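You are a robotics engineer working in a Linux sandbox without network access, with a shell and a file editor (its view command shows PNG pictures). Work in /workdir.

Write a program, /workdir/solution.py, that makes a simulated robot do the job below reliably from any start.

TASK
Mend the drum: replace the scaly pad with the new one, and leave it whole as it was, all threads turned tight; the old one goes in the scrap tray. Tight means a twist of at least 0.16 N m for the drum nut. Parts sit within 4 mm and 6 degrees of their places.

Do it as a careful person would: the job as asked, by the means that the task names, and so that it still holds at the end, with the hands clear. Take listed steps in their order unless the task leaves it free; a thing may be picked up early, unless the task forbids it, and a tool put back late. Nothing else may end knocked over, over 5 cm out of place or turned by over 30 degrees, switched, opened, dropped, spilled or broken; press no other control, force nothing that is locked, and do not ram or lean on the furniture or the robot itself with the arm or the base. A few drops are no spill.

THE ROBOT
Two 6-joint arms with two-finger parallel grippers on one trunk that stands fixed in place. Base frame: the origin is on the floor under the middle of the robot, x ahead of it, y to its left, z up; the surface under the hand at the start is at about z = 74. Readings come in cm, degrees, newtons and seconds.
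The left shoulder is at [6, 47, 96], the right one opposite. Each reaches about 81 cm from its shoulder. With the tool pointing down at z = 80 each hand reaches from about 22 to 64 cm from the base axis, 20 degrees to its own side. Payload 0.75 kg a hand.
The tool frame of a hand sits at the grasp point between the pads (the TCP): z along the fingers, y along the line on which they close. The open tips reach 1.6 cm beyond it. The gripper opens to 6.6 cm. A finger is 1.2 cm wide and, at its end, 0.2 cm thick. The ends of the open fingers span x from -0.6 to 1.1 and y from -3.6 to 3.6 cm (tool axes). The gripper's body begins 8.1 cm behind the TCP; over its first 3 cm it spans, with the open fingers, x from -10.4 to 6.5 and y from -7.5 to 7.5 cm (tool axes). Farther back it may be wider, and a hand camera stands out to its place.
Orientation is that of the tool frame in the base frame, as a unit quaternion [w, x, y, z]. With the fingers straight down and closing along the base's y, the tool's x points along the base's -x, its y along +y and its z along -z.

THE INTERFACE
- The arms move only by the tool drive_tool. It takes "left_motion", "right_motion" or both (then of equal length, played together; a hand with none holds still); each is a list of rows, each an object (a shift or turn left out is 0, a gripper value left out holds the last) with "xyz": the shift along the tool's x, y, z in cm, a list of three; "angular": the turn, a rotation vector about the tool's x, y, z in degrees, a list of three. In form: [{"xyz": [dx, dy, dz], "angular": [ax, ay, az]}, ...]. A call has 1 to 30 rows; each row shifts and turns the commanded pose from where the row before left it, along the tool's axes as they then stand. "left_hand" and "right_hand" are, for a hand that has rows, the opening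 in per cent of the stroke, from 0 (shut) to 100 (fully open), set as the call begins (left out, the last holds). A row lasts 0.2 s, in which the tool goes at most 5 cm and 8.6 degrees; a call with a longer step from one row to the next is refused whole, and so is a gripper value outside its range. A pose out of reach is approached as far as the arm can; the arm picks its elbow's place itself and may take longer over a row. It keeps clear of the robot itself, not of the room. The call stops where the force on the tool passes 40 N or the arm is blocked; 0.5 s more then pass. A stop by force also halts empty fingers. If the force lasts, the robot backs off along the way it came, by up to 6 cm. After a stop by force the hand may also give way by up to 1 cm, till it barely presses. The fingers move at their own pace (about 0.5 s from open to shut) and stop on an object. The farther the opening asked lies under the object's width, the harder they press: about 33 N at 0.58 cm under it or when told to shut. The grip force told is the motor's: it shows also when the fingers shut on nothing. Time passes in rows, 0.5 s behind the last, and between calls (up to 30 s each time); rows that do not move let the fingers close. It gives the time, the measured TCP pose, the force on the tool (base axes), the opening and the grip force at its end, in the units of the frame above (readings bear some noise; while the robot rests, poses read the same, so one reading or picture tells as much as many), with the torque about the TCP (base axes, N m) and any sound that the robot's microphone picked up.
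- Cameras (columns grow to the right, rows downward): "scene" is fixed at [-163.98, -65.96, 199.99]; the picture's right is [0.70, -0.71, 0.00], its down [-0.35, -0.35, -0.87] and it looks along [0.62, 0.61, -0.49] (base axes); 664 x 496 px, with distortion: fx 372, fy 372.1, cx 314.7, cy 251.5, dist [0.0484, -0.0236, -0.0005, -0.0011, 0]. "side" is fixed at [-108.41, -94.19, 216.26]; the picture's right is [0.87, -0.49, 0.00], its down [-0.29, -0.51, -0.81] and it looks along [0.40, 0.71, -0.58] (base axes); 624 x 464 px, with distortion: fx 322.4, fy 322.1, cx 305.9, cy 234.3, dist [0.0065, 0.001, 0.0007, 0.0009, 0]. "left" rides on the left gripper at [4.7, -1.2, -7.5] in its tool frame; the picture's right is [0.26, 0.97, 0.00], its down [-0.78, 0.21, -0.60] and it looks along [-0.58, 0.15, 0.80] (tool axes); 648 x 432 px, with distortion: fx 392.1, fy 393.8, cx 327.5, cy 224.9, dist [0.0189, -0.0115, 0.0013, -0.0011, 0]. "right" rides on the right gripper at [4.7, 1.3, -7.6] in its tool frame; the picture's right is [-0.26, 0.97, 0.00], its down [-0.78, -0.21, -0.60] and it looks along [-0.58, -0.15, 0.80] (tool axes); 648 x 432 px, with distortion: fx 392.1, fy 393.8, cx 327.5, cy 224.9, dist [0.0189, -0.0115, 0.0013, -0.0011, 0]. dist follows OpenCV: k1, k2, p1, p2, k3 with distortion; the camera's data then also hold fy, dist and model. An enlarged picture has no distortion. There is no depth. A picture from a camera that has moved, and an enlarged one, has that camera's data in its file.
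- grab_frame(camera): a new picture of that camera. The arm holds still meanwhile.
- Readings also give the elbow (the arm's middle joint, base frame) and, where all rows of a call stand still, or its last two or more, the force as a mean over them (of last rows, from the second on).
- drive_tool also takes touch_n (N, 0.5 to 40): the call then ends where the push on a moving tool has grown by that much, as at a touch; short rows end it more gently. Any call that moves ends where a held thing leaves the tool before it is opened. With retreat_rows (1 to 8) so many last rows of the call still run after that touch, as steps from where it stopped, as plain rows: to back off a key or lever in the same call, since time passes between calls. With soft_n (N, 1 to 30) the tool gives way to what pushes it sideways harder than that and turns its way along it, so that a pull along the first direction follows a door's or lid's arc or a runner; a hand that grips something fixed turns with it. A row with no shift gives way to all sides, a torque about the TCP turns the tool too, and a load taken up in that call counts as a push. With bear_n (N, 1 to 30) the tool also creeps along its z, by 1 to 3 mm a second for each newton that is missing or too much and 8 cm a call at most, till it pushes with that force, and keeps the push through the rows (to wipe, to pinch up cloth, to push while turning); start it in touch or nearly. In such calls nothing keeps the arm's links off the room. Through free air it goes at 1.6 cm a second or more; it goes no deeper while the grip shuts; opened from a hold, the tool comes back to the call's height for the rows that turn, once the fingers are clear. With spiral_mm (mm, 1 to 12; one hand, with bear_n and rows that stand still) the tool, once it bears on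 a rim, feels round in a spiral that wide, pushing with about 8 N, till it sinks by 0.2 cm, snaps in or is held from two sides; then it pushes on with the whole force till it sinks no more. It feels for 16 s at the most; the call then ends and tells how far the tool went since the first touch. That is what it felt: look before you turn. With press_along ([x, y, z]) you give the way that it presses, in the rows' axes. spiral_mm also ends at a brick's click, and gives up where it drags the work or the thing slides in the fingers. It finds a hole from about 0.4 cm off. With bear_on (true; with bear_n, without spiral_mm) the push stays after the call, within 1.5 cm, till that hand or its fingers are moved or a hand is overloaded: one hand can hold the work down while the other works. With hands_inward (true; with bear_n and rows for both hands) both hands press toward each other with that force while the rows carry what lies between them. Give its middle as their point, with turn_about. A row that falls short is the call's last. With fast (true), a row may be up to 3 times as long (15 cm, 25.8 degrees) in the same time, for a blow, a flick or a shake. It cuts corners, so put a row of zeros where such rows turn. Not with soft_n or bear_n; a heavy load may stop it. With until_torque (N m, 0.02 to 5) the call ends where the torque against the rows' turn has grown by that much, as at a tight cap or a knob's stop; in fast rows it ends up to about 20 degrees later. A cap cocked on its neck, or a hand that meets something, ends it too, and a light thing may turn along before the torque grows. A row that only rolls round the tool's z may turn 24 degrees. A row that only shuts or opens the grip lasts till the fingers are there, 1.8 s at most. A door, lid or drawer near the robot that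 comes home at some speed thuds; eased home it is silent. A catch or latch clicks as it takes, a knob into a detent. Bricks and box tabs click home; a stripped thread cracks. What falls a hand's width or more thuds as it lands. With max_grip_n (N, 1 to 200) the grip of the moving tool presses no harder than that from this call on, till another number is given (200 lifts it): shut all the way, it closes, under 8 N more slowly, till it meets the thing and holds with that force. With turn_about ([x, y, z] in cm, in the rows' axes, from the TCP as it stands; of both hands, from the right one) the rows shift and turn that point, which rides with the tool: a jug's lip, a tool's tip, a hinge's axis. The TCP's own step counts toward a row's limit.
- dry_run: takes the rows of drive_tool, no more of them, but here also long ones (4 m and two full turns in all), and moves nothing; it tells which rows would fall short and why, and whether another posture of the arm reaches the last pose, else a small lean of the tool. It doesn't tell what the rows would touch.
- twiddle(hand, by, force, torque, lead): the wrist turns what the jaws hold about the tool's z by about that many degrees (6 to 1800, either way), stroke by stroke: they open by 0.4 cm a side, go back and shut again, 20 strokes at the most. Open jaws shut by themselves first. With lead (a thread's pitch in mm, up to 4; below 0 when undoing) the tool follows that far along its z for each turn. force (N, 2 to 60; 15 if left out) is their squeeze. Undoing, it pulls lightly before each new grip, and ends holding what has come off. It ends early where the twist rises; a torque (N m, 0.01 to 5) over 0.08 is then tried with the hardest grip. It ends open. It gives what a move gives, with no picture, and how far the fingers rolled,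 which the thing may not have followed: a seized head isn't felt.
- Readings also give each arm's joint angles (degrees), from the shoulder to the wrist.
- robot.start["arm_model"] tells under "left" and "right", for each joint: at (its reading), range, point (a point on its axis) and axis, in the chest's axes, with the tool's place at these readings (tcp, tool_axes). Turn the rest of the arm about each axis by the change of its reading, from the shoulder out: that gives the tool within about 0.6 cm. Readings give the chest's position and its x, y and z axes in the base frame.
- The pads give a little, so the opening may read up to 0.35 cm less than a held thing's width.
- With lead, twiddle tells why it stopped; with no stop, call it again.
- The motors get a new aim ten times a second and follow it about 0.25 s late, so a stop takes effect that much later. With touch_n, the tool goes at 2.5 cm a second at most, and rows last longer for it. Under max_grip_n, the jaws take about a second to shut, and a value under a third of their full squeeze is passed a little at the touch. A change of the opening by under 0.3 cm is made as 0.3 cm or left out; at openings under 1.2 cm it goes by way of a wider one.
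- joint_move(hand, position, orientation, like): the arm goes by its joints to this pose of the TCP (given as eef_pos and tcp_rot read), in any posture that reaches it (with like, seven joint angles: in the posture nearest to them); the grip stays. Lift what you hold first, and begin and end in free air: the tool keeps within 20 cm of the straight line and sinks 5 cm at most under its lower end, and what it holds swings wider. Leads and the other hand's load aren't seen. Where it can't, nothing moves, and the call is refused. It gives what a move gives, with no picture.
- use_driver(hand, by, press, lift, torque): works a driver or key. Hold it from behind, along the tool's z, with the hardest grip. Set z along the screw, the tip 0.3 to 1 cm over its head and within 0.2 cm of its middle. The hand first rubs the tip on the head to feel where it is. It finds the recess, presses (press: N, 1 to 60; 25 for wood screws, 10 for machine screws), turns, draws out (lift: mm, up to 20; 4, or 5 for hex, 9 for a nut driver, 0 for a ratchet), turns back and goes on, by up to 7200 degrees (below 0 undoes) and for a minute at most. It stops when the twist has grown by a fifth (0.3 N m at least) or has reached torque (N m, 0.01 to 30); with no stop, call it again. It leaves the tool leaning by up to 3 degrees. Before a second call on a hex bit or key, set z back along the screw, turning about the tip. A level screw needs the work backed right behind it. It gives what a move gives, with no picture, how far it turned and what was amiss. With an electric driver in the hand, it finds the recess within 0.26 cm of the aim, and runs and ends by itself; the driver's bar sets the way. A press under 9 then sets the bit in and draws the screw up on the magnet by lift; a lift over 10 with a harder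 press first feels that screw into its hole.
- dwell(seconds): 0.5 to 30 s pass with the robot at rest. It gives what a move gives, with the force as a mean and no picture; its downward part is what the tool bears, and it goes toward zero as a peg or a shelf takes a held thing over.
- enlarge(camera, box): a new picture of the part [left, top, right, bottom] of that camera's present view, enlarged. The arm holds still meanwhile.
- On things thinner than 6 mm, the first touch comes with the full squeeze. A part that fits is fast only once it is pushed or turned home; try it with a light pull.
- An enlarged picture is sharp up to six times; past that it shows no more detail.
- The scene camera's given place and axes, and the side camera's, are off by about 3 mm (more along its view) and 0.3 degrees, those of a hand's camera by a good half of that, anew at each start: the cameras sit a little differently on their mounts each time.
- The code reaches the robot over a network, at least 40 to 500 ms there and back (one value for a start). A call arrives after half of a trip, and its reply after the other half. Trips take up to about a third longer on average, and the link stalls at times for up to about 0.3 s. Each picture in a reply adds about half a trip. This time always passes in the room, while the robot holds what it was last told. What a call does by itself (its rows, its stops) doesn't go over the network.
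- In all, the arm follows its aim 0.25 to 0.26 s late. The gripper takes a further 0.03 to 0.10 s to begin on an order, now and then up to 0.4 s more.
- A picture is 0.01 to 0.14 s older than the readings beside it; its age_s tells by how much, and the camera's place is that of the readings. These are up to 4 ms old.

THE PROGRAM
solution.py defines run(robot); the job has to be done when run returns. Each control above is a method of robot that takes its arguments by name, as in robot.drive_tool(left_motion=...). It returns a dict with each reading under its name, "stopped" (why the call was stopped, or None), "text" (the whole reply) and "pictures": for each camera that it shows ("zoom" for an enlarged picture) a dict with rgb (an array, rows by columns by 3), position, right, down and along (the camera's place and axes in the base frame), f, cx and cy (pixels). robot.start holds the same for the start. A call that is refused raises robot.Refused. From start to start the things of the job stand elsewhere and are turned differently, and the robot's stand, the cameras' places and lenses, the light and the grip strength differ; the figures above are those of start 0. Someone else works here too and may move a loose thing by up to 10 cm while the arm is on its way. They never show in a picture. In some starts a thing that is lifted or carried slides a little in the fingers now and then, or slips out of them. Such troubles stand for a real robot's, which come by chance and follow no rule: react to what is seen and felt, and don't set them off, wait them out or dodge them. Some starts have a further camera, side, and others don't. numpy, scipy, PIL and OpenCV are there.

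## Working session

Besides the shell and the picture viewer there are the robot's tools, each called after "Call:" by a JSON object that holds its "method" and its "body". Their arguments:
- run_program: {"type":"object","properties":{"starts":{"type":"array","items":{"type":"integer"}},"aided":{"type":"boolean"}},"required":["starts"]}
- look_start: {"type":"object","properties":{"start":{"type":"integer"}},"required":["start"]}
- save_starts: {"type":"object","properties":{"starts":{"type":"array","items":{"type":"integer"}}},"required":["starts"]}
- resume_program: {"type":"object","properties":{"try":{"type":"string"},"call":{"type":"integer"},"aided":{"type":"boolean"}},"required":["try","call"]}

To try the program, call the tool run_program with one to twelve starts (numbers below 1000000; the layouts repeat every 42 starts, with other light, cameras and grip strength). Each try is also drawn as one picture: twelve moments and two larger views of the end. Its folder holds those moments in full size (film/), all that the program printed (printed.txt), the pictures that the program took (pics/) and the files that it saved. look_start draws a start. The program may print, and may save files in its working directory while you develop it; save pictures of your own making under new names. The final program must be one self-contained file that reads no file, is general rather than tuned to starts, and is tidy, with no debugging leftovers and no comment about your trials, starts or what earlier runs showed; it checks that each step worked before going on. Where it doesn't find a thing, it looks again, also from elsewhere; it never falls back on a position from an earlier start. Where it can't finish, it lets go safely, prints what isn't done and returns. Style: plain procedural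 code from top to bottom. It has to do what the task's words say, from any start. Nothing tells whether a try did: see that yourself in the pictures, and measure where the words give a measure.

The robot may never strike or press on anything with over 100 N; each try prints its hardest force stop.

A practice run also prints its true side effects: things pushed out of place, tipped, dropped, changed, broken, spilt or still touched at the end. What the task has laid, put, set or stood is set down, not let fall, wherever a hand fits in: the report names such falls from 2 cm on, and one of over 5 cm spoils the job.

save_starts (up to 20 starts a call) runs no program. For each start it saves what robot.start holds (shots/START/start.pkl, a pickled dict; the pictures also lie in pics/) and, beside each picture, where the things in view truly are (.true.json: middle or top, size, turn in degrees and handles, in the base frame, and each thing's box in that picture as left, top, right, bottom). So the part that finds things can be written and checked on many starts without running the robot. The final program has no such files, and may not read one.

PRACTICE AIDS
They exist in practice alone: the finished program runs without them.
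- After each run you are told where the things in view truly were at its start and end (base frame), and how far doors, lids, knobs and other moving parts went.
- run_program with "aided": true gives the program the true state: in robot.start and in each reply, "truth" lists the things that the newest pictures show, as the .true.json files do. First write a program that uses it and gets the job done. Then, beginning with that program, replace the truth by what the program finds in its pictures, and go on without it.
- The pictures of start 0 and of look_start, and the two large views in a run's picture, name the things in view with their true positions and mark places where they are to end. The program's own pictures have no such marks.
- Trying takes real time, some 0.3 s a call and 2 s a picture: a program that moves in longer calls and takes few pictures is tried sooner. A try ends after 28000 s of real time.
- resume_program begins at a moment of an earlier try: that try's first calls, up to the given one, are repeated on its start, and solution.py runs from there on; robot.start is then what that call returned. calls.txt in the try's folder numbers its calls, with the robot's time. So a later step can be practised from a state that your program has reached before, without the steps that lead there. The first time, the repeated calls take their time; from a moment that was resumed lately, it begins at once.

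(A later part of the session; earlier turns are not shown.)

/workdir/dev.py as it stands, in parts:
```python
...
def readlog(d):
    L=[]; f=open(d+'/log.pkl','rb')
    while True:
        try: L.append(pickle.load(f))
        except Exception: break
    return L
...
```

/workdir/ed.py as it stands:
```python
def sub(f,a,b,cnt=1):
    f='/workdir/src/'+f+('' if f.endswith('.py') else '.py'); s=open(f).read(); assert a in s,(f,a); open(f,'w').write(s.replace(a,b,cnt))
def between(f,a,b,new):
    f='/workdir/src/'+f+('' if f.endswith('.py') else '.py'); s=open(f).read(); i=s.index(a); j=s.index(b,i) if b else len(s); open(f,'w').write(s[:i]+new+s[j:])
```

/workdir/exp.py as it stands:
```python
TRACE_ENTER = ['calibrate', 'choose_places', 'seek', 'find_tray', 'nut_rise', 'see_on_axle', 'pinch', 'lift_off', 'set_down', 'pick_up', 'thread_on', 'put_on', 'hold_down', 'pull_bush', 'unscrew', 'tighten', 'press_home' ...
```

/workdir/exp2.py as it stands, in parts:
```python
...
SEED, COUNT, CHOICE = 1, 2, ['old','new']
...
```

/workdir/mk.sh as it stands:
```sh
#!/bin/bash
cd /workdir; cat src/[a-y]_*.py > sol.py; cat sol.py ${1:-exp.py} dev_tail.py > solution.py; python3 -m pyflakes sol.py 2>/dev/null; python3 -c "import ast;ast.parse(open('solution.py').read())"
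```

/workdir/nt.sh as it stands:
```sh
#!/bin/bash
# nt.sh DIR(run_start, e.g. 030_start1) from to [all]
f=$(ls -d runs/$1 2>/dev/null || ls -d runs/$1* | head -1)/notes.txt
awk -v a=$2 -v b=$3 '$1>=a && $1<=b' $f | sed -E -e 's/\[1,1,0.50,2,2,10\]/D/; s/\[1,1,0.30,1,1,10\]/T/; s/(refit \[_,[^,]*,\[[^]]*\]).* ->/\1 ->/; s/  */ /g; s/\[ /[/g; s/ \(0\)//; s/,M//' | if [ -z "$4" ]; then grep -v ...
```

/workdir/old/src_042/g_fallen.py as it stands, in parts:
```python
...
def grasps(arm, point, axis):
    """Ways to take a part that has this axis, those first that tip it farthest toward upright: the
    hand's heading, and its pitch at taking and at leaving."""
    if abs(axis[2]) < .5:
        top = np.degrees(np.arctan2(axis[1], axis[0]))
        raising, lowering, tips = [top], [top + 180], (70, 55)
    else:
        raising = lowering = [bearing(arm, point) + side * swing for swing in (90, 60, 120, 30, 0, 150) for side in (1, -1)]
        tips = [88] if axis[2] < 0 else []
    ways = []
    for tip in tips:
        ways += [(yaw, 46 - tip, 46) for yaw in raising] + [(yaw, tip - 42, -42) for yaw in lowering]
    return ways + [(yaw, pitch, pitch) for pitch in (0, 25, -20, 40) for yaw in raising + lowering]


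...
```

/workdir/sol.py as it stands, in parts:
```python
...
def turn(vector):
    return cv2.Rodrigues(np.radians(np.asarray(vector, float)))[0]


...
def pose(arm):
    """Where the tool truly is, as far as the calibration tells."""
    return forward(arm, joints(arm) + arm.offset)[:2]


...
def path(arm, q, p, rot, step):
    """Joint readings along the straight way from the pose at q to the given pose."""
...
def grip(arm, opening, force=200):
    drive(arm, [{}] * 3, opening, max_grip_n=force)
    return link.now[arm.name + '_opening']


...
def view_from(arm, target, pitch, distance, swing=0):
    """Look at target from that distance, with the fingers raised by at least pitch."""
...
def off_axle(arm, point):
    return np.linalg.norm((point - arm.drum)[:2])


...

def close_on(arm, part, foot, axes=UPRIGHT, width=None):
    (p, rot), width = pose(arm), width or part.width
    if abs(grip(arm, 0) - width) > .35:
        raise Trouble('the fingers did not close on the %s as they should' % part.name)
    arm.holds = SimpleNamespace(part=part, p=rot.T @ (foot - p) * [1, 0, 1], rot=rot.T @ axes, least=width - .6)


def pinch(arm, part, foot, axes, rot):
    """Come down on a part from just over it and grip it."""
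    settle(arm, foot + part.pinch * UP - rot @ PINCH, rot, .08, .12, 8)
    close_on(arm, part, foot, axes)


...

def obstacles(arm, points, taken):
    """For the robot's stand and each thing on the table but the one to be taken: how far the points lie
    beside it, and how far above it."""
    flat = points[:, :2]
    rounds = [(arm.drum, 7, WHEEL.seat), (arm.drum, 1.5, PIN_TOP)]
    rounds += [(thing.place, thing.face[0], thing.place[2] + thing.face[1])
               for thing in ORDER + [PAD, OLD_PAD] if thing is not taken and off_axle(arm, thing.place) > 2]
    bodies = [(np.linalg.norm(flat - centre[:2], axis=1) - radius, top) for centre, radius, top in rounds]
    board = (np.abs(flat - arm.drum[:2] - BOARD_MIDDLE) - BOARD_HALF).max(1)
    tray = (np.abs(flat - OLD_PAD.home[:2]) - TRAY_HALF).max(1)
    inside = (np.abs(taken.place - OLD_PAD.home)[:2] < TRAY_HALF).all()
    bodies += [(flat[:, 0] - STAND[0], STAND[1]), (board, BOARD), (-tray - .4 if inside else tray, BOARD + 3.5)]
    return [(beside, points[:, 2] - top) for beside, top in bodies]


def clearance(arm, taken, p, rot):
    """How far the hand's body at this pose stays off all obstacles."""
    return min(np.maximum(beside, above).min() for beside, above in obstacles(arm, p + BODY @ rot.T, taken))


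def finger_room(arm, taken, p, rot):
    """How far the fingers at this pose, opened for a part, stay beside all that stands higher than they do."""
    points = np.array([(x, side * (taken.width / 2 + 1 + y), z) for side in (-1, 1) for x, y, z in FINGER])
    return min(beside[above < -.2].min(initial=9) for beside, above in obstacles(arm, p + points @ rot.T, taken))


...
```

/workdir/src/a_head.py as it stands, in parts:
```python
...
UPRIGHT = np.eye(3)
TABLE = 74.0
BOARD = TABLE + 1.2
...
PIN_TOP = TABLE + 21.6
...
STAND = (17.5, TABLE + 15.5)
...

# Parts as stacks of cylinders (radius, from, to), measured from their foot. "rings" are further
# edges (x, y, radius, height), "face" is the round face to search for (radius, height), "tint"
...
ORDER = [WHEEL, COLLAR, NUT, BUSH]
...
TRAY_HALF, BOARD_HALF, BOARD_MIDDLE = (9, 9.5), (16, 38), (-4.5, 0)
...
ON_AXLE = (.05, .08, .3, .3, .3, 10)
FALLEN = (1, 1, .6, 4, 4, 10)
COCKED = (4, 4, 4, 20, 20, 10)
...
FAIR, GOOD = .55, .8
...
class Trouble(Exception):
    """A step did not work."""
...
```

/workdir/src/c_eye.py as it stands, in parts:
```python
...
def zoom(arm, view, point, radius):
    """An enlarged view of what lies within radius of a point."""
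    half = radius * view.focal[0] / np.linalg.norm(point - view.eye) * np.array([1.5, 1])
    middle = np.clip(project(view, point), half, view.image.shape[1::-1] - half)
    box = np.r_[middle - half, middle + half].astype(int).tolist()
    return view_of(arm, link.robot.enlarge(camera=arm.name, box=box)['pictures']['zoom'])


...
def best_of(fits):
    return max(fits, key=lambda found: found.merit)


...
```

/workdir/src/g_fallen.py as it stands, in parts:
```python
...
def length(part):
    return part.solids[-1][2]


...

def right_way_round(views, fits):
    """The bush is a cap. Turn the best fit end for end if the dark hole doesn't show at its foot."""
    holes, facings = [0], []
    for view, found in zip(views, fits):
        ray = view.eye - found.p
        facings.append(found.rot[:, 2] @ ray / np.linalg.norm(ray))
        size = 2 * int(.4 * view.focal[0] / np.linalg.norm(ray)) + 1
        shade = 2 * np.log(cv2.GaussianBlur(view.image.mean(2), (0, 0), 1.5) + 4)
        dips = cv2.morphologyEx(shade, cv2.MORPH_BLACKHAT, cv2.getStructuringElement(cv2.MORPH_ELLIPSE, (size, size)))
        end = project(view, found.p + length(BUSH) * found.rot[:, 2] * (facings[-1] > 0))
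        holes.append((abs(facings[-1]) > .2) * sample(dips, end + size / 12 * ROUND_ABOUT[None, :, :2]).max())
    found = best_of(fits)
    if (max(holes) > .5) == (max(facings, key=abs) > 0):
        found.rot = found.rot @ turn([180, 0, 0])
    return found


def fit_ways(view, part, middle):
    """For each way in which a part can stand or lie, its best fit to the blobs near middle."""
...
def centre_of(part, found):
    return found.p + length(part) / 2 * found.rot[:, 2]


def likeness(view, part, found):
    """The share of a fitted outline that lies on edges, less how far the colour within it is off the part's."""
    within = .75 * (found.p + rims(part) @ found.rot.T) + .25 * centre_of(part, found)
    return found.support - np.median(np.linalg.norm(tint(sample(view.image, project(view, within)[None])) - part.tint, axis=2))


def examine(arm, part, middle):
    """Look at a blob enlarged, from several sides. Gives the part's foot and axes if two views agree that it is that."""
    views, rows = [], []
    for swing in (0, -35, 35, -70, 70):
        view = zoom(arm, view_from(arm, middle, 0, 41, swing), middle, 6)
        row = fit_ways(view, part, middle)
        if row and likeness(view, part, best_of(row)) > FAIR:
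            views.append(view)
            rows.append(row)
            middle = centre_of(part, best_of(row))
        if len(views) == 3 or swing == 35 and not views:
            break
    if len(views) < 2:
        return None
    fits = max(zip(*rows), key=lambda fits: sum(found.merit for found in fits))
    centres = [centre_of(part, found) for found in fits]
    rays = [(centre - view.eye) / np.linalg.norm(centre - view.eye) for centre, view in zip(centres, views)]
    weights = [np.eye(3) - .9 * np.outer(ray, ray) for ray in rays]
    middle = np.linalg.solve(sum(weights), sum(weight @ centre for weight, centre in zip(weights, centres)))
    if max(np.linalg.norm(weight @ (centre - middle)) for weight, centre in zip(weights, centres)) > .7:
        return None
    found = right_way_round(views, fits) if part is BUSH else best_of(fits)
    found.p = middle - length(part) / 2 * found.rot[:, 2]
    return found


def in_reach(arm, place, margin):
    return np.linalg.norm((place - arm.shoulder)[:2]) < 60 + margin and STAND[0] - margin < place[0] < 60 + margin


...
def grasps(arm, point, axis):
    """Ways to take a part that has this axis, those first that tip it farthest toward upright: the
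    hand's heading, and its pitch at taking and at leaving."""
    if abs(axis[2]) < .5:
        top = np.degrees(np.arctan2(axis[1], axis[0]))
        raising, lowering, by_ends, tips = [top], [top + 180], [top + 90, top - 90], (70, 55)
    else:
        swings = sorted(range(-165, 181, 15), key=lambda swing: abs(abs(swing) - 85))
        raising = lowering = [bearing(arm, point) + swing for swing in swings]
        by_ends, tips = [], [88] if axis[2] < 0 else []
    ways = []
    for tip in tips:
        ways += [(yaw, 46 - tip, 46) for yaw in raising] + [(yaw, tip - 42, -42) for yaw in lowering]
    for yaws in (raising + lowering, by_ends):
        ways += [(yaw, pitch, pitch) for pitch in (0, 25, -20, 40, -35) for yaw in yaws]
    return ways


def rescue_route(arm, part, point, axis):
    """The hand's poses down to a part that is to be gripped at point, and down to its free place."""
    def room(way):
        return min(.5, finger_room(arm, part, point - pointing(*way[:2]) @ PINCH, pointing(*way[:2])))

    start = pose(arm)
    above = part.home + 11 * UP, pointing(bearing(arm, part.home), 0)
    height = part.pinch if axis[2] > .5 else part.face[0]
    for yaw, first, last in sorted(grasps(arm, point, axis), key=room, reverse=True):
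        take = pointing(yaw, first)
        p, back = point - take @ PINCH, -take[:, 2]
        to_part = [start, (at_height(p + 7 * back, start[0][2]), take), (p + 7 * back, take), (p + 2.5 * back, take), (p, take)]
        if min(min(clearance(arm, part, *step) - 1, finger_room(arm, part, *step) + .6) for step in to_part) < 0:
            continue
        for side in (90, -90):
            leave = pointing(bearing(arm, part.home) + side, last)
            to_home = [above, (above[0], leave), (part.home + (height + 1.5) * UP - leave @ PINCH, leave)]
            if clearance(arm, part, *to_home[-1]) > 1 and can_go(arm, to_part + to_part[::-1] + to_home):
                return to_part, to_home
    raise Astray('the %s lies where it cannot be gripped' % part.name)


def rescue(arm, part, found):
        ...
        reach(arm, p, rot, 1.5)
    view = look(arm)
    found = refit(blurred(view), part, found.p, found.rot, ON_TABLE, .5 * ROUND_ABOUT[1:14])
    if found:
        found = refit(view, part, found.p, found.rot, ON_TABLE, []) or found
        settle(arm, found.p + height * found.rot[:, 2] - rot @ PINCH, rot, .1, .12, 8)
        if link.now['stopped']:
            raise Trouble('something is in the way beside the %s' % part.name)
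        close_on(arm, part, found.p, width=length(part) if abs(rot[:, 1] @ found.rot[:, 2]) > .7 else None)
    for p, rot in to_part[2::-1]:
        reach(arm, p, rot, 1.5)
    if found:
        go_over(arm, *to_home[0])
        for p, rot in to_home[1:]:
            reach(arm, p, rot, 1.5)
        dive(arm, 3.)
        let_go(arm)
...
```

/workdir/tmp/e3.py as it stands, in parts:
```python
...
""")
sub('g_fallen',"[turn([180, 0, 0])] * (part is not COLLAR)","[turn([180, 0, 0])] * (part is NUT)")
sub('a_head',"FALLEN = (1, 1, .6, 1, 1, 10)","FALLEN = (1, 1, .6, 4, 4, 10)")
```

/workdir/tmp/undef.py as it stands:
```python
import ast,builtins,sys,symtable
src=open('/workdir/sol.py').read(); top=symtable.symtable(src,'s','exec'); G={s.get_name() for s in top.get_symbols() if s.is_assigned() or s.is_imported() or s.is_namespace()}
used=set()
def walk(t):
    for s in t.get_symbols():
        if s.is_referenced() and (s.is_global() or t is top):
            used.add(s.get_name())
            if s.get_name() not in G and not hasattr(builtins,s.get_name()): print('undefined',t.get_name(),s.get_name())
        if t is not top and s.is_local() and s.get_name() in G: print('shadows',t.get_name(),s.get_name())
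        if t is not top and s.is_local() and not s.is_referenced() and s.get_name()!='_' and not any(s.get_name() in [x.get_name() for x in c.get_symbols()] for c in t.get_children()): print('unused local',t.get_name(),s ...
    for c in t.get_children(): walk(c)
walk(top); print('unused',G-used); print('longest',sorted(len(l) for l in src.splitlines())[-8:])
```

```bash
cd /workdir && cat > tmp/e4.py <<'EOF'
from ed import *
between('a_head',"# Parts as stacks","ORDER =",'''# Parts as stacks of cylinders (radius, from, to), measured from their foot. "rings" are further edges
# (x, y, radius, height), "face" is the round face to search for (radius, height), "tint" is ln(red/green),
# ln(blue/green), and "likeness" is how well a thing must match to be taken for the part. "seat" is the
# foot's height on the drum. The fingers hold a part at the height "pinch", where it reads "width". Its hole
# narrows at the height "mouth", and finds the axle from "catch" off. A pad on the cage bears "squeeze" (N).
HOLES = [(2.6 * np.cos(a), 2.6 * np.sin(a), .79, 1.2) for a in np.radians(np.arange(0, 360, 60))]
WHEEL = SimpleNamespace(
    name='end wheel', solids=[(6.8, .8, 1.2), (1.2, 1.2, 2.8)], rings=HOLES + [(0, 0, 1.2, 2.8)],
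    face=(6.8, 1.2), bore=3.5, tint=(-.14, .08),
    seat=TABLE + 14.6, width=2.25, pinch=2.1, mouth=.8, catch=.3)
COLLAR = SimpleNamespace(
    name='thrust collar', solids=[(1.1, 0, 1.)], rings=[(0, 0, radius, z) for z in (1., 0) for radius in (1.1, .55)],
    face=(1.1, 1.), bore=.5, tint=(.85, -.36), likeness=.6,
    seat=TABLE + 17.4, width=2.05, pinch=.75, mouth=0, catch=.25)
NUT = SimpleNamespace(
    name='drum nut', solids=[(.8, 0, .3), (1.47, .3, 1.4)],
    rings=[(0, 0, 1.47, 1.4), (0, 0, .43, 1.4), (0, 0, 1.47, .3), (0, 0, .8, 0), (0, 0, .43, 0)],
    face=(1.47, 1.4), bore=.45, tint=(.25, -.87), likeness=.4,
    seat=TABLE + 18.4, width=2.78, pinch=.85, mouth=0, catch=.17)
BUSH = SimpleNamespace(
    name='axle bush', solids=[(.85, 0, 1.73)], rings=[(0, 0, .85, 1.73), (0, 0, .85, 0)],
    face=(.85, 1.73), bore=0, tint=(.03, -.08), likeness=.69,
    seat=TABLE + 20.05, width=1.6, pinch=1., mouth=0, catch=.14)
PAD = SimpleNamespace(
    name='new pad', solids=[(6.2, .2, 11.8)], rings=[(0, 0, 6.2, 11.8), (0, 0, 4.27, 11.8)],
    face=(6.2, 11.8), bore=4.4, tint=(-.42, .18),
    seat=TABLE + 3.4, width=1.9, squeeze=4)
OLD_PAD = SimpleNamespace(**dict(vars(PAD), name='scaly pad', tint=(.1, -.28), squeeze=10))
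''')
sub('a_head',"FALLEN = (1, 1, .6, 4, 4, 10)","FALLEN = (1, 1, .6, 3, 3, 10)")
sub('g_fallen',"best_of(row)) > FAIR:","best_of(row)) > part.likeness:")
between('f_parts',"def close_on(","def pinch(",'''def close_on(arm, part, foot, axes=UPRIGHT, by_ends=False):
    """Grip a part across its width or, if that is allowed too, by its ends."""
    p, rot = pose(arm)
    width = grip(arm, 0)
    if abs(width - part.width) > .35 and not (by_ends and abs(width - length(part)) < .35):
        raise Trouble('the fingers did not close on the %s as they should' % part.name)
    arm.holds = SimpleNamespace(part=part, p=rot.T @ (foot - p) * [1, 0, 1], rot=rot.T @ axes, least=width - .6)


''')
sub('g_fallen',"width=length(part) if abs(rot[:, 1] @ found.rot[:, 2]) > .7 else None)","by_ends=abs(found.rot[2, 2]) < .5)")
sub('g_fallen',"""        raising, lowering, by_ends, tips = [top], [top + 180], [top + 90, top - 90], (70, 55)
""","""        raising, lowering, tips = [top], [top + 180], (70, 55)
        others = [top + 90, top - 90], [top + swing for swing in range(0, 360, 15) if swing % 90]
""")
sub('g_fallen',"        by_ends, tips = [], [88]","        others, tips = [], [88]")
sub('g_fallen',"for yaws in (raising + lowering, by_ends):","for yaws in (raising + lowering, *others):")
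sub('g_fallen',"finger_room(arm, part, *step) + .6)","finger_room(arm, part, *step) + .3)")
between('f_parts',"def obstacles(","def clearance(",'''def off_board(arm, points):
    """How far points lie beside the kit's board; below 0 they are over it."""
    return (np.abs((points - arm.drum)[..., :2] - BOARD_MIDDLE) - BOARD_HALF).max(-1)


def off_tray(points):
    return (np.abs(points - OLD_PAD.home)[..., :2] - TRAY_HALF).max(-1)


def obstacles(arm, points, taken):
    """For the robot's stand and each thing on the table but the one to be taken: how far the points lie
    beside it, and how far above it."""
    rounds = [(arm.drum, 7, WHEEL.seat), (arm.drum, 1.5, PIN_TOP)]
    rounds += [(thing.place, thing.face[0], thing.place[2] + thing.face[1])
               for thing in ORDER + [PAD, OLD_PAD] if thing is not taken and off_axle(arm, thing.place) > 2]
    bodies = [(np.linalg.norm((points - centre)[:, :2], axis=1) - radius, top) for centre, radius, top in rounds]
    bodies += [(points[:, 0] - STAND[0], STAND[1]), (off_board(arm, points), BOARD),
               (off_tray(points) if off_tray(taken.place) > 0 else -.4 - off_tray(points), BOARD + 3.5)]
    return [(beside, points[:, 2] - top) for beside, top in bodies]


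''')
sub('g_fallen',"""    found.p = middle - length(part) / 2 * found.rot[:, 2]
""","""    floor = TABLE if off_board(arm, middle) > -.5 else BOARD
    lowest = floor + (length(part) / 2 if abs(found.rot[2, 2]) > .7 else part.face[0])
    found.p = middle + max(lowest - middle[2], 0) * sum(rays) / sum(rays)[2] - length(part) / 2 * found.rot[:, 2]
""")
EOF
PYTHONPATH=. python3 tmp/e4.py; sed -n '/^def examine/,/^def in_reach/p' src/g_fallen.py; cat inj2.py
```

```text
def examine(arm, part, middle):
    """Look at a blob enlarged, from several sides. Gives the part's foot and axes if two views agree that it is that."""
    views, rows = [], []
    for swing in (0, -35, 35, -70, 70):
        view = zoom(arm, view_from(arm, middle, 0, 41, swing), middle, 6)
        row = fit_ways(view, part, middle)
        if row and likeness(view, part, best_of(row)) > part.likeness:
            views.append(view)
            rows.append(row)
            middle = centre_of(part, best_of(row))
        if len(views) == 3 or swing == 35 and not views:
            break
    if len(views) < 2:
        return None
    fits = max(zip(*rows), key=lambda fits: sum(found.merit for found in fits))
    centres = [centre_of(part, found) for found in fits]
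    rays = [(centre - view.eye) / np.linalg.norm(centre - view.eye) for centre, view in zip(centres, views)]
    weights = [np.eye(3) - .9 * np.outer(ray, ray) for ray in rays]
    middle = np.linalg.solve(sum(weights), sum(weight @ centre for weight, centre in zip(weights, centres)))
    if max(np.linalg.norm(weight @ (centre - middle)) for weight, centre in zip(weights, centres)) > .7:
        return None
    found = right_way_round(views, fits) if part is BUSH else best_of(fits)
    floor = TABLE if off_board(arm, middle) > -.5 else BOARD
    lowest = floor + (length(part) / 2 if abs(found.rot[2, 2]) > .7 else part.face[0])
    found.p = middle + max(lowest - middle[2], 0) * sum(rays) / sum(rays)[2] - length(part) / 2 * found.rot[:, 2]
    return found


def in_reach(arm, place, margin):
PLAN = []
_drive = drive
def drive(arm, rows, opening=None, **options):
    if not hasattr(link, 'rng'):
        link.rng = np.random.default_rng(int(link.robot.start['pictures']['scene']['rgb'].sum()) + SEED)
        PLAN.extend(link.rng.choice(CHOICE, COUNT, replace=False))
    for name in PLAN:
        part, phase = {'old': (OLD_PAD, 'stand_pad'), 'new': (PAD, 'slip_on'), 'bush': (BUSH, 'thread_on'), 'nut': (NUT, 'thread_on'), 'collar': (COLLAR, 'thread_on'), 'wheel': (WHEEL, 'thread_on'),
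                       'bush1': (BUSH, 'set_down'), 'nut1': (NUT, 'set_down'), 'collar1': (COLLAR, 'set_down'), 'wheel1': (WHEEL, 'set_down')}[name]
        if arm.holds and arm.holds.part is part and phase in STACK and len(rows) > 7 and held_foot(arm)[2] > 95 and abs(pose(arm)[1][2] @ rows[3]['xyz']) < 1:
            PLAN.remove(name); k = int(link.rng.integers(1, len(rows) - 1)); M, H = arm.name + '_motion', arm.name + '_hand'
            link.robot.drive_tool(**{M: rows[:k]}); link.robot.drive_tool(**{M: rows[k:k + 3], H: 55.})
            link.now = link.robot.drive_tool(**{M: [{}] * 4, H: 0., 'max_grip_n': 200})
            t = link.robot.truth.get(part.name, {})
            print('INJECT', name, '%d/%d' % (k, len(rows)), 'call', link.robot.n, t.get('centre'), t.get('tilt')); note('INJECT', name)
            rows = [{}]
            break
    return _drive(arm, rows, opening, **options)
```

```bash
cd /workdir && cat > tmp/e5.py <<'EOF'
from ed import *
between('g_fallen',"def examine(","def in_reach(",'''def triangulate(views, centres, lowest):
    """The place, not under the height lowest, at which several views put a thing, or None if they disagree.
    Each view tells the direction better than the distance."""
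    rays = [(centre - view.eye) / np.linalg.norm(centre - view.eye) for centre, view in zip(centres, views)]
    weights = [np.eye(3) - .9 * np.outer(ray, ray) for ray in rays]
    place = np.linalg.solve(sum(weights), sum(weight @ centre for weight, centre in zip(weights, centres)))
    if all(np.linalg.norm(weight @ (centre - place)) < .7 for weight, centre in zip(weights, centres)):
        return place + max(lowest - place[2], 0) * sum(rays) / sum(rays)[2]


def examine(arm, part, middle):
    """Look at a blob enlarged, from several sides. Gives the part's foot and axes, or None if it isn't that."""
    views, rows = [], []
    for swing in (0, -35, 35, -70, 70):
        view = zoom(arm, view_from(arm, middle, 0, 41, swing), middle, 6)
        row = fit_ways(view, part, middle)
        if row and likeness(view, part, best_of(row)) > part.likeness:
            views.append(view)
            rows.append(row)
            middle = centre_of(part, best_of(row))
        if len(views) == 3 or swing == 35 and not views:
            break
    if len(views) < 2:
        return None
    fits = max(zip(*rows), key=lambda fits: sum(found.merit for found in fits))
    found, floor = best_of(fits), TABLE if off_board(arm, middle) > -.8 else BOARD
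    height = length(part) / 2 if abs(found.rot[2, 2]) > .7 else part.face[0]
    middle = triangulate(views, [centre_of(part, each) for each in fits], floor + height)
    if middle is None:
        return None
    if part is BUSH and end_for_end(views, fits):
        found.rot = found.rot @ turn([180, 0, 0])
    found.p = middle - length(part) / 2 * found.rot[:, 2]
    return found


''')
sub('g_fallen','''def right_way_round(views, fits):
    """The bush is a cap. Turn the best fit end for end if the dark hole doesn't show at its foot."""''','''def end_for_end(views, fits):
    """Whether fits of the bush are the wrong way round. It is a cap, and its dark hole belongs at its foot."""''')
sub('g_fallen',"""    found = best_of(fits)
    if (max(holes) > .5) == (max(facings, key=abs) > 0):
        found.rot = found.rot @ turn([180, 0, 0])
    return found
""","""    return (max(holes) > .5) == (max(facings, key=abs) > 0)
""")
EOF
PYTHONPATH=. python3 tmp/e5.py; cat > mkinj2.sh <<'EOF'
#!/bin/bash
cd /workdir; (head -1 exp.py; echo "SEED, COUNT, CHOICE = $1, $2, '$3'.split()"; cat inj2.py) > exp2.py; ./mk.sh exp2.py
EOF
chmod +x mkinj2.sh; ./mkinj2.sh 1 3 "bush nut collar bush1 nut1 collar1"; python3 tmp/undef.py | grep undefined
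```

```text
(no output)
```

Call:
{"method": "run_program", "body": {"starts": [1,2,3,4,5,6,7,8], "aided": true}}

```text
start 1: the program ran to its end; ended at 1250 s after 1016 calls; force stops 0; side effects: none; picture: runs/058_start1/film.png
truly, at the start (base frame, cm): new pad middle [35.4, 11.8, 81.2], turned -90.0 degrees; end wheel middle [36.5, -6.0, 90.0], turned -90.0 degrees; thrust collar middle [36.5, -6.0, 91.9], turned -90.0 degrees; drum nut middle [36.5, -6.0, 93.1], turned -90.0 degrees; axle bush middle [36.5, -6.0, 95.0], turned -90.0 degrees; scaly pad middle [36.5, -6.0, 83.4], turned -90.0 degrees; scrap top [36.0, -32.5, 75.6], turned -90.0 degrees; drum cage middle [36.5, -6.0, 85.5], turned -90.0 degrees; drum kit board middle [32.0, -6.0, 75.5], turned -90.0 degrees; scrap tray middle [36.0, -32.5, 76.9], turned -90.0 degrees
truly, at the end (base frame, cm): new pad middle [36.5, -6.2, 83.4], turned -93.0 degrees; end wheel middle [36.5, -6.1, 90.0], turned -95.0 degrees; axle bush middle [33.1, -55.4, 74.9], turned 159.0 degrees; scaly pad middle [35.7, -32.3, 81.6], turned -89.0 degrees; scrap top [36.0, -32.5, 75.6], turned -90.0 degrees; drum leaflet middle [70.3, -36.8, 87.3], turned -83.0 degrees; scrap tray middle [36.0, -32.5, 76.9], turned -90.0 degrees; drum cage middle [36.5, -6.0, 85.5], turned -91.0 degrees; drum kit board middle [32.0, -6.0, 75.5], turned -90.0 degrees
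INJECT bush1 7/17 call 78 [35.4, -26.3, 76.5] 0
Mishap: the axle bush slipped out of the fingers
INJECT collar 5/16 call 476 [37.4, -37.1, 88.1] 0
Mishap: the thrust collar slipped out of the fingers
INJECT nut 11/19 call 567 [36.2, -30.0, 76.3] 0
Mishap: the drum nut slipped out of the fingers
Mishap: the drum nut was not found
Mishap: the drum nut lies where it cannot be gripped
Mishap: the fingers did not close on the drum nut as they should
Mishap: the drum nut was not found
Stopped, as the drum nut was not found.
Not done: put back the drum nut; tighten the drum nut; put back the axle bush
calls 1016 clock 1249.6 cpu 65

start 2: the program ran to its end; ended at 2064 s after 1331 calls; force stops 0; side effects: none; picture: runs/058_start2/film.png
truly, at the start (base frame, cm): new pad middle [31.6, 13.1, 81.2], turned -7.0 degrees; end wheel middle [36.5, -6.0, 90.0], turned -90.0 degrees; thrust collar middle [36.5, -6.0, 91.9], turned -90.0 degrees; drum nut middle [36.5, -6.0, 93.1], turned -90.0 degrees; axle bush middle [36.5, -6.0, 95.0], turned -90.0 degrees; scaly pad middle [36.5, -6.0, 83.4], turned -90.0 degrees; scrap top [36.0, -32.5, 75.6], turned -90.0 degrees; drum cage middle [36.5, -6.0, 85.5], turned -90.0 degrees; scrap tray middle [36.0, -32.5, 76.9], turned -90.0 degrees; drum kit board middle [32.0, -6.0, 75.5], turned -90.0 degrees; drum leaflet middle [66.0, -36.0, 87.3], turned -99.0 degrees
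truly, at the end (base frame, cm): new pad middle [36.4, -6.1, 83.4], turned -8.0 degrees; end wheel middle [36.5, -6.0, 90.0], turned -88.0 degrees; thrust collar middle [36.5, -6.0, 91.9], turned -88.0 degrees; axle bush middle [46.9, -49.8, 74.9], turned 10.0 degrees; scaly pad middle [36.0, -33.4, 81.6], turned -82.0 degrees; scrap top [36.0, -32.5, 75.6], turned -90.0 degrees; drum leaflet middle [66.0, -36.0, 87.3], turned -99.0 degrees; scrap tray middle [36.0, -32.5, 76.9], turned -90.0 degrees
INJECT bush1 12/18 call 72 [33.6, -15.7, 76.1] 90
Mishap: the axle bush slipped out of the fingers
INJECT nut1 10/21 call 529 [20.0, -34.2, 75.9] 0
Mishap: the drum nut slipped out of the fingers
Left for later: the drum nut was not found
Mishap: the drum nut was not found
Mishap: the drum nut was not found
Mishap: the drum nut was not found
Mishap: the drum nut was not found
Mishap: the drum nut was not found
Stopped, as the drum nut was not found.
Not done: put back the drum nut; tighten the drum nut; put back the axle bush
calls 1331 clock 2063.4 cpu 84

start 3: the program ran to its end; ended at 1056 s after 585 calls; force stops 0; side effects: dr collar on the floor; picture: runs/058_start3/film.png
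truly, at the start (base frame, cm): new pad middle [41.5, 21.0, 81.2], turned -139.0 degrees; end wheel middle [41.5, 4.0, 90.0], turned -90.0 degrees; thrust collar middle [41.5, 4.0, 91.9], turned -90.0 degrees; drum nut middle [41.5, 4.0, 93.1], turned -90.0 degrees; axle bush middle [41.5, 4.0, 95.0], turned -90.0 degrees; scaly pad middle [41.5, 4.0, 83.4], turned -90.0 degrees; scrap top [41.0, -22.5, 75.6], turned -90.0 degrees; drum cage middle [41.5, 4.0, 85.5], turned -90.0 degrees; drum kit board middle [37.0, 4.0, 75.5], turned -90.0 degrees; scrap tray middle [41.0, -22.5, 76.9], turned -90.0 degrees
truly, at the end (base frame, cm): new pad middle [41.4, 3.9, 83.4], turned -140.0 degrees; end wheel middle [41.5, 4.0, 90.0], turned -85.0 degrees; scaly pad middle [41.7, -22.9, 81.6], turned -89.0 degrees; scrap top [41.0, -22.5, 75.6], turned -90.0 degrees; drum cage middle [41.5, 4.0, 85.5], turned -89.0 degrees; drum kit board middle [37.0, 4.0, 75.5], turned -90.0 degrees; scrap tray middle [41.0, -22.5, 76.9], turned -90.0 degrees
INJECT collar 2/15 call 451 [26.7, 84.2, 1.0] 90
Mishap: the thrust collar slipped out of the fingers
Mishap: the thrust collar was not found
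Mishap: the thrust collar was not found
Mishap: the thrust collar was not found
Mishap: the thrust collar was not found
Stopped, as the thrust collar was not found.
Not done: put back the thrust collar; put back the drum nut; tighten the drum nut; put back the axle bush
calls 585 clock 1056.1 cpu 15

start 4: the program ran to its end; ended at 1116 s after 888 calls; force stops 0; side effects: none; picture: runs/058_start4/film.png
truly, at the start (base frame, cm): new pad middle [39.0, 31.8, 81.2], turned 137.0 degrees; end wheel middle [36.5, 4.0, 90.0], turned -90.0 degrees; thrust collar middle [36.5, 4.0, 91.9], turned -90.0 degrees; drum nut middle [36.5, 4.0, 93.1], turned -90.0 degrees; axle bush middle [36.5, 4.0, 95.0], turned -90.0 degrees; scaly pad middle [36.5, 4.0, 83.4], turned -90.0 degrees; scrap top [36.0, -22.5, 75.6], turned -90.0 degrees; drum cage middle [36.5, 4.0, 85.5], turned -90.0 degrees; drum kit board middle [32.0, 4.0, 75.5], turned -90.0 degrees; scrap tray middle [36.0, -22.5, 76.9], turned -90.0 degrees
truly, at the end (base frame, cm): new pad middle [36.4, 4.0, 83.4], turned 137.0 degrees; end wheel middle [36.5, 4.0, 90.0], turned -83.0 degrees; thrust collar middle [36.5, 4.0, 91.9], turned 97.0 degrees; drum nut middle [36.5, 4.0, 93.1], turned 17.0 degrees; axle bush middle [36.5, 4.0, 95.0], turned -8.0 degrees; scaly pad middle [36.2, -23.5, 81.6], turned -89.0 degrees; scrap top [36.0, -22.5, 75.6], turned -90.0 degrees; scrap tray middle [36.0, -22.5, 76.9], turned -90.0 degrees; drum cage middle [36.5, 4.0, 85.5], turned -92.0 degrees; drum leaflet middle [69.5, -21.0, 87.3], turned -105.0 degrees
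INJECT bush1 3/17 call 79 [35.6, 12.9, 76.1] 0
Mishap: the axle bush slipped out of the fingers
INJECT collar 12/16 call 526 [36.8, 15.7, 75.7] 0
Mishap: the thrust collar slipped out of the fingers
INJECT nut 3/20 call 655 [35.5, 52.6, 74.7] 0
Mishap: the drum nut slipped out of the fingers
The drum is mended.
calls 888 clock 1116.1 cpu 27

start 5: the program ran to its end; ended at 1420 s after 976 calls; force stops 0; side effects: none; picture: runs/058_start5/film.png
truly, at the start (base frame, cm): new pad middle [37.8, 19.9, 81.2], turned -21.0 degrees; end wheel middle [36.5, -1.0, 90.0], turned -90.0 degrees; scaly pad middle [36.5, -1.0, 83.4], turned -90.0 degrees; scrap top [36.0, -27.5, 75.6], turned -90.0 degrees; drum cage middle [36.5, -1.0, 85.5], turned -90.0 degrees; drum kit board middle [32.0, -1.0, 75.5], turned -90.0 degrees; scrap tray middle [36.0, -27.5, 76.9], turned -90.0 degrees
truly, at the end (base frame, cm): new pad middle [36.5, -1.1, 83.4], turned -24.0 degrees; end wheel middle [36.5, -1.0, 90.0], turned -95.0 degrees; thrust collar middle [36.5, -1.1, 91.9], turned -103.0 degrees; drum nut middle [36.5, -1.0, 93.1], turned -105.0 degrees; scaly pad middle [35.8, -27.2, 81.6], turned -88.0 degrees; scrap top [36.0, -27.5, 75.6], turned -90.0 degrees; scrap tray middle [36.0, -27.5, 76.9], turned -90.0 degrees; drum leaflet middle [69.3, -26.5, 87.3], turned -74.0 degrees
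INJECT bush1 15/18 call 73 [41.2, -44.0, 74.9] 0
Mishap: the axle bush slipped out of the fingers
INJECT nut1 3/19 call 211 [36.7, -10.5, 75.9] 0
Mishap: the drum nut slipped out of the fingers
INJECT collar 2/19 call 622 [36.1, -50.5, 74.5] 0
Mishap: the thrust collar slipped out of the fingers
The drum is mended.
calls 976 clock 1420.1 cpu 32

start 6: the program ran to its end; ended at 2225 s after 1998 calls; force stops 0; side effects: none; picture: runs/058_start6/film.png
truly, at the start (base frame, cm): new pad middle [44.2, 25.9, 81.2], turned 71.0 degrees; end wheel middle [36.5, -1.0, 90.0], turned -90.0 degrees; thrust collar middle [36.5, -1.0, 91.9], turned -90.0 degrees; drum nut middle [36.5, -1.0, 93.1], turned -90.0 degrees; axle bush middle [36.5, -1.0, 95.0], turned -90.0 degrees; scaly pad middle [36.5, -1.0, 83.4], turned -90.0 degrees; scrap top [36.0, -27.5, 75.6], turned -90.0 degrees; drum cage middle [36.5, -1.0, 85.5], turned -90.0 degrees; scrap tray middle [36.0, -27.5, 76.9], turned -90.0 degrees; drum kit board middle [32.0, -1.0, 75.5], turned -90.0 degrees
truly, at the end (base frame, cm): new pad middle [36.5, -1.1, 83.4], turned 71.0 degrees; end wheel middle [36.5, -1.1, 90.0], turned -90.0 degrees; thrust collar middle [30.7, -32.4, 76.1], turned -12.0 degrees; drum nut middle [36.0, -59.0, 74.7], turned 52.0 degrees; scaly pad middle [35.9, -27.2, 81.6], turned -89.0 degrees; scrap top [36.0, -27.5, 75.6], turned -90.0 degrees; scrap tray middle [36.0, -27.5, 76.9], turned -90.0 degrees; drum cage middle [36.6, -1.0, 85.5], turned -90.0 degrees; drum leaflet middle [66.3, -29.7, 87.3], turned -80.0 degrees; drum kit board middle [32.0, -1.0, 75.5], turned -90.0 degrees
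INJECT bush1 3/18 call 74 [36.0, -9.8, 76.1] 0
Mishap: the axle bush slipped out of the fingers
Mishap: the drum nut slipped out of the fingers
INJECT collar1 6/16 call 344 [30.7, -32.4, 76.1] 0
Mishap: the thrust collar slipped out of the fingers
Left for later: the thrust collar was not found
Mishap: the thrust collar was not found
Mishap: the thrust collar was not found
Mishap: the thrust collar lies where it cannot be gripped
Mishap: the thrust collar lies where it cannot be gripped
Mishap: the thrust collar lies where it cannot be gripped
Stopped, as the thrust collar lies where it cannot be gripped.
Not done: put back the thrust collar; put back the drum nut; tighten the drum nut; put back the axle bush
calls 1998 clock 2224.6 cpu 192

start 7: the program ran to its end; ended at 1367 s after 1047 calls; force stops 0; side effects: none; picture: runs/058_start7/film.png
truly, at the start (base frame, cm): new pad middle [35.6, 22.2, 81.2], turned 77.0 degrees; end wheel middle [41.5, 4.0, 90.0], turned -90.0 degrees; thrust collar middle [41.5, 4.0, 91.9], turned -90.0 degrees; drum nut middle [41.5, 4.0, 93.1], turned -90.0 degrees; axle bush middle [41.5, 4.0, 95.0], turned -90.0 degrees; scaly pad middle [41.5, 4.0, 83.4], turned -90.0 degrees; scrap top [41.0, -22.5, 75.6], turned -90.0 degrees; drum cage middle [41.5, 4.0, 85.5], turned -90.0 degrees; drum kit board middle [37.0, 4.0, 75.5], turned -90.0 degrees; scrap tray middle [41.0, -22.5, 76.9], turned -90.0 degrees
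truly, at the end (base frame, cm): new pad middle [41.4, 3.9, 83.4], turned 74.0 degrees; end wheel middle [41.5, 3.9, 90.0], turned -77.0 degrees; drum nut middle [41.5, 4.0, 93.1], turned 21.0 degrees; axle bush middle [41.5, 4.0, 95.0], turned -82.0 degrees; scaly pad middle [41.6, -22.3, 81.6], turned -89.0 degrees; scrap top [41.0, -22.5, 75.6], turned -90.0 degrees; scrap tray middle [41.0, -22.5, 76.9], turned -90.0 degrees; drum cage middle [41.5, 4.0, 85.5], turned -92.0 degrees
INJECT nut1 1/20 call 200 [41.3, 7.2, 90.5] 0
Mishap: the drum nut slipped out of the fingers
Mishap: the end wheel slipped out of the fingers
INJECT collar 5/15 call 724 [39.9, 33.6, 75.7] 0
Mishap: the thrust collar slipped out of the fingers
INJECT bush 7/17 call 982 [38.1, 33.4, 76.1] 0
Mishap: the axle bush slipped out of the fingers
The drum is mended.
calls 1047 clock 1366.8 cpu 33

start 8: the program ran to its end; ended at 1678 s after 1115 calls; force stops 0; side effects: none; picture: runs/058_start8/film.png
truly, at the start (base frame, cm): new pad middle [47.4, 37.5, 81.2], turned -123.0 degrees; end wheel middle [41.5, 4.0, 90.0], turned -90.0 degrees; scaly pad middle [41.5, 4.0, 83.4], turned -90.0 degrees; scrap top [41.0, -22.5, 75.6], turned -90.0 degrees; drum cage middle [41.5, 4.0, 85.5], turned -90.0 degrees; scrap tray middle [41.0, -22.5, 76.9], turned -90.0 degrees; drum kit board middle [37.0, 4.0, 75.5], turned -90.0 degrees
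truly, at the end (base frame, cm): new pad middle [40.7, 4.9, 83.4], turned -126.0 degrees; end wheel middle [40.8, 4.9, 90.0], turned -81.0 degrees; thrust collar middle [40.8, 4.9, 91.9], turned -114.0 degrees; drum nut middle [40.0, 10.6, 90.5], turned -141.0 degrees; scaly pad middle [41.7, -21.2, 81.6], turned -94.0 degrees; scrap top [40.5, -21.6, 75.6], turned -90.0 degrees; drum cage middle [40.8, 4.9, 85.5], turned -89.0 degrees; drum kit board middle [36.3, 4.9, 75.5], turned -90.0 degrees; scrap tray middle [40.5, -21.6, 76.9], turned -90.0 degrees
Mishap: the drum nut slipped out of the fingers
Mishap: the drum nut slipped out of the fingers
Mishap: the drum nut slipped out of the fingers
INJECT nut1 2/18 call 251 [40.5, 10.9, 90.5] 0
Mishap: the drum nut slipped out of the fingers
Left for later: the drum nut was not found
INJECT collar1 11/20 call 352 [37.0, 36.9, 75.7] 0
Mishap: the thrust collar slipped out of the fingers
INJECT collar 7/21 call 671 [32.8, 44.7, 74.5] 0
Mishap: the thrust collar slipped out of the fingers
Mishap: the drum nut was not found
Mishap: the drum nut was not found
Mishap: the drum nut was not found
Mishap: the drum nut was not found
Mishap: the drum nut was not found
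Stopped, as the drum nut was not found.
Not done: put back the drum nut; tighten the drum nut; put back the axle bush
calls 1115 clock 1678.0 cpu 50
```

```bash
cd /workdir && ./nt.sh 058_start8 130 300 | cut -c1-160 | grep -v "see_held\|ease\|slide\|settle" | head -70; python3 - <<'EOF'
import sys; sys.path.insert(0,'/workdir')
from lib import *
L=readlog('runs/058_start8'); last=None
for n,nm,k,r in L:
    for t in r.get('truth') or []:
        if t['name']=='scrap tray' or t['name']=='drum kit board':
            key=(t['name'],tuple(t['centre']))
            if key not in globals().setdefault('S',set()): S.add(key); print(n,key,r['where'])
EOF
```

```text
 133 218.4 grip [left,0] -> 2.79 (1) 33.10
 137 228.4 grip [left,0] -> 2.86 (1) 32.60
 144 242.7 grip [left,0] -> 2.88 (1) 32.60
 154 261.4 grip [left,0] -> 2.70 (1) 33.50
 161 276.1 grip [left,0] -> 2.86 (1) 33.00
 162 276.1 !! ['stopped in row 10 (left hand): the held thing left the tool; the commanded pose is now the measured one']
 162 279.4 x unscrew Trouble('the drum nut slipped out of the fingers')
 162 279.4 x park Trouble('the drum nut slipped out of the fingers')
 163 281.4 free_hand -> None (1) 
 167 287.4 choose_places -> None (4) 
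 169 292.3 locate [_,end wheel,[41.6 4.01 88.63],2.50,D,_] -> <[40.89 4.84 88.6 ] t[0. -0.1] seen 0.44 sup 0.95> end wheel [40.8, 4.9, 90.0] t0
 169 292.3 see_on_axle -> <[40.89 4.84 88.6 ] t[0. -0.1] seen 0.44 sup 0.95> (2) 
 171 294.1 locate [_,end wheel,[40.89 4.82 88.6 ],2,D,_] -> <[41.08 4.73 88.73] t[0.2 0. ] seen 0.83 sup 0.90> end wheel [40.8, 4.9, 90.0] t0
 171 294.1 nut_rise -> 0.73 (2) 
 179 307.0 grip [left,0] -> 2.81 (1) 32.40
 180 307.0 !! ['stopped in row 5 (left hand): the held thing left the tool; the commanded pose is now the measured one']
 180 309.1 x unscrew Trouble('the drum nut slipped out of the fingers')
 180 309.1 x park Trouble('the drum nut slipped out of the fingers')
 181 310.7 free_hand -> None (1) 
 185 317.1 choose_places -> None (4) 
 187 322.0 locate [_,end wheel,[40.89 4.82 88.6 ],2.50,D,_] -> <[40.95 4.85 88.68] t[-0.1 -0.1] seen 0.55 sup 0.90> end wheel [40.8, 4.9, 90.0] t0
 187 322.0 see_on_axle -> <[40.95 4.85 88.68] t[-0.1 -0.1] seen 0.55 sup 0.90> (2) 
 189 323.8 locate [_,end wheel,[40.94 4.84 88.68],2,D,_] -> <[41.07 4.77 88.68] t[0.1 0. ] seen 0.82 sup 0.92> end wheel [40.8, 4.9, 90.0] t0
 189 323.8 nut_rise -> 0.72 (2) 
 197 337.2 grip [left,0] -> 2.83 (1) 33.20
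 198 337.2 !! ['stopped in row 7 (left hand): the held thing left the tool; the commanded pose is now the measured one']
 198 339.4 x unscrew Trouble('the drum nut slipped out of the fingers')
 198 339.4 x park Trouble('the drum nut slipped out of the fingers')
 199 341.1 free_hand -> None (1) 
 203 347.1 choose_places -> None (4) 
 205 352.0 locate [_,end wheel,[40.94 4.84 88.68],2.50,D,_] -> <[40.93 4.84 88.62] t[0.2 -0.2] seen 0.57 sup 0.92> end wheel [40.8, 4.9, 90.0] t0
 205 352.0 see_on_axle -> <[40.93 4.84 88.62] t[0.2 -0.2] seen 0.57 sup 0.92> (2) 
 207 353.8 locate [_,end wheel,[40.95 4.83 88.62],2,D,_] -> <[41.06 4.76 88.72] t[0.2 -0. ] seen 0.83 sup 0.92> end wheel [40.8, 4.9, 90.0] t0
 207 353.8 nut_rise -> 0.74 (2) 
 214 365.3 grip [left,0] -> 2.88 (1) 33.00
 224 383.8 grip [left,0] -> 2.81 (1) 33.00
 232 399.6 grip [left,0] -> 2.72 (1) 33.10
 238 410.0 locate [_,end wheel,[40.95 4.83 88.62],2,D,_] -> <[40.98 4.82 88.67] t[0.2 -0. ] seen 0.82 sup 0.92> end wheel [40.8, 5.0, 90.0] t0
 238 410.0 nut_rise -> 0.84 (2) 
 238 410.0 unscrew -> None (33) 
 239 412.2 hover -> None (1) 
 242 417.1 grip [left,0] -> 2.83 (1) 32.60
 242 417.1 pinch -> None (3) 
 244 418.5 refit [_,drum nut,[41.01 4.74 94.38] -> <[41.15 4.64 94.24] t[0.4 -0.1] seen 0.70 sup 0.67> drum nut [40.9, 4.8, 95.2] t0
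 244 418.5 locate [_,end wheel,[40.95 4.83 88.62],1.50,D,_] -> <[40.97 4.86 88.57] t[0. 0.2] seen 0.47 sup 0.90> end wheel [40.8, 4.9, 90.0] t0
 248 422.6 refit [_,drum nut,[41.11 4.94 99.12] -> <[41.17 4.87 99.02] t[-0.2 -0.2] seen 0.71 sup 0.71> drum nut [40.8, 5.1, 100.0] t1
 248 422.6 lift_off -> None (6) 
 250 422.6 !! ['heard: thud']
 251 427.6 INJECT nut1
 252 428.6 x travel Trouble('the drum nut slipped out of the fingers')
 252 428.6 x set_down Trouble('the drum nut slipped out of the fingers')
 252 428.6 x park Trouble('the drum nut slipped out of the fingers')
 253 429.6 free_hand -> None (1) 
 257 434.6 choose_places -> None (4) 
 268 447.9 examine -> None (9) 
 279 461.4 examine -> None (9) 
 292 478.9 examine -> None (9) 
0 ('scrap tray', (41.0, -22.5, 76.9)) []
0 ('drum kit board', (37.0, 4.0, 75.5)) []
162 ('drum kit board', (36.3, 4.9, 75.5)) ['park', 'unscrew', 'roll']
162 ('scrap tray', (40.5, -21.6, 76.9)) ['park', 'unscrew', 'roll']
```

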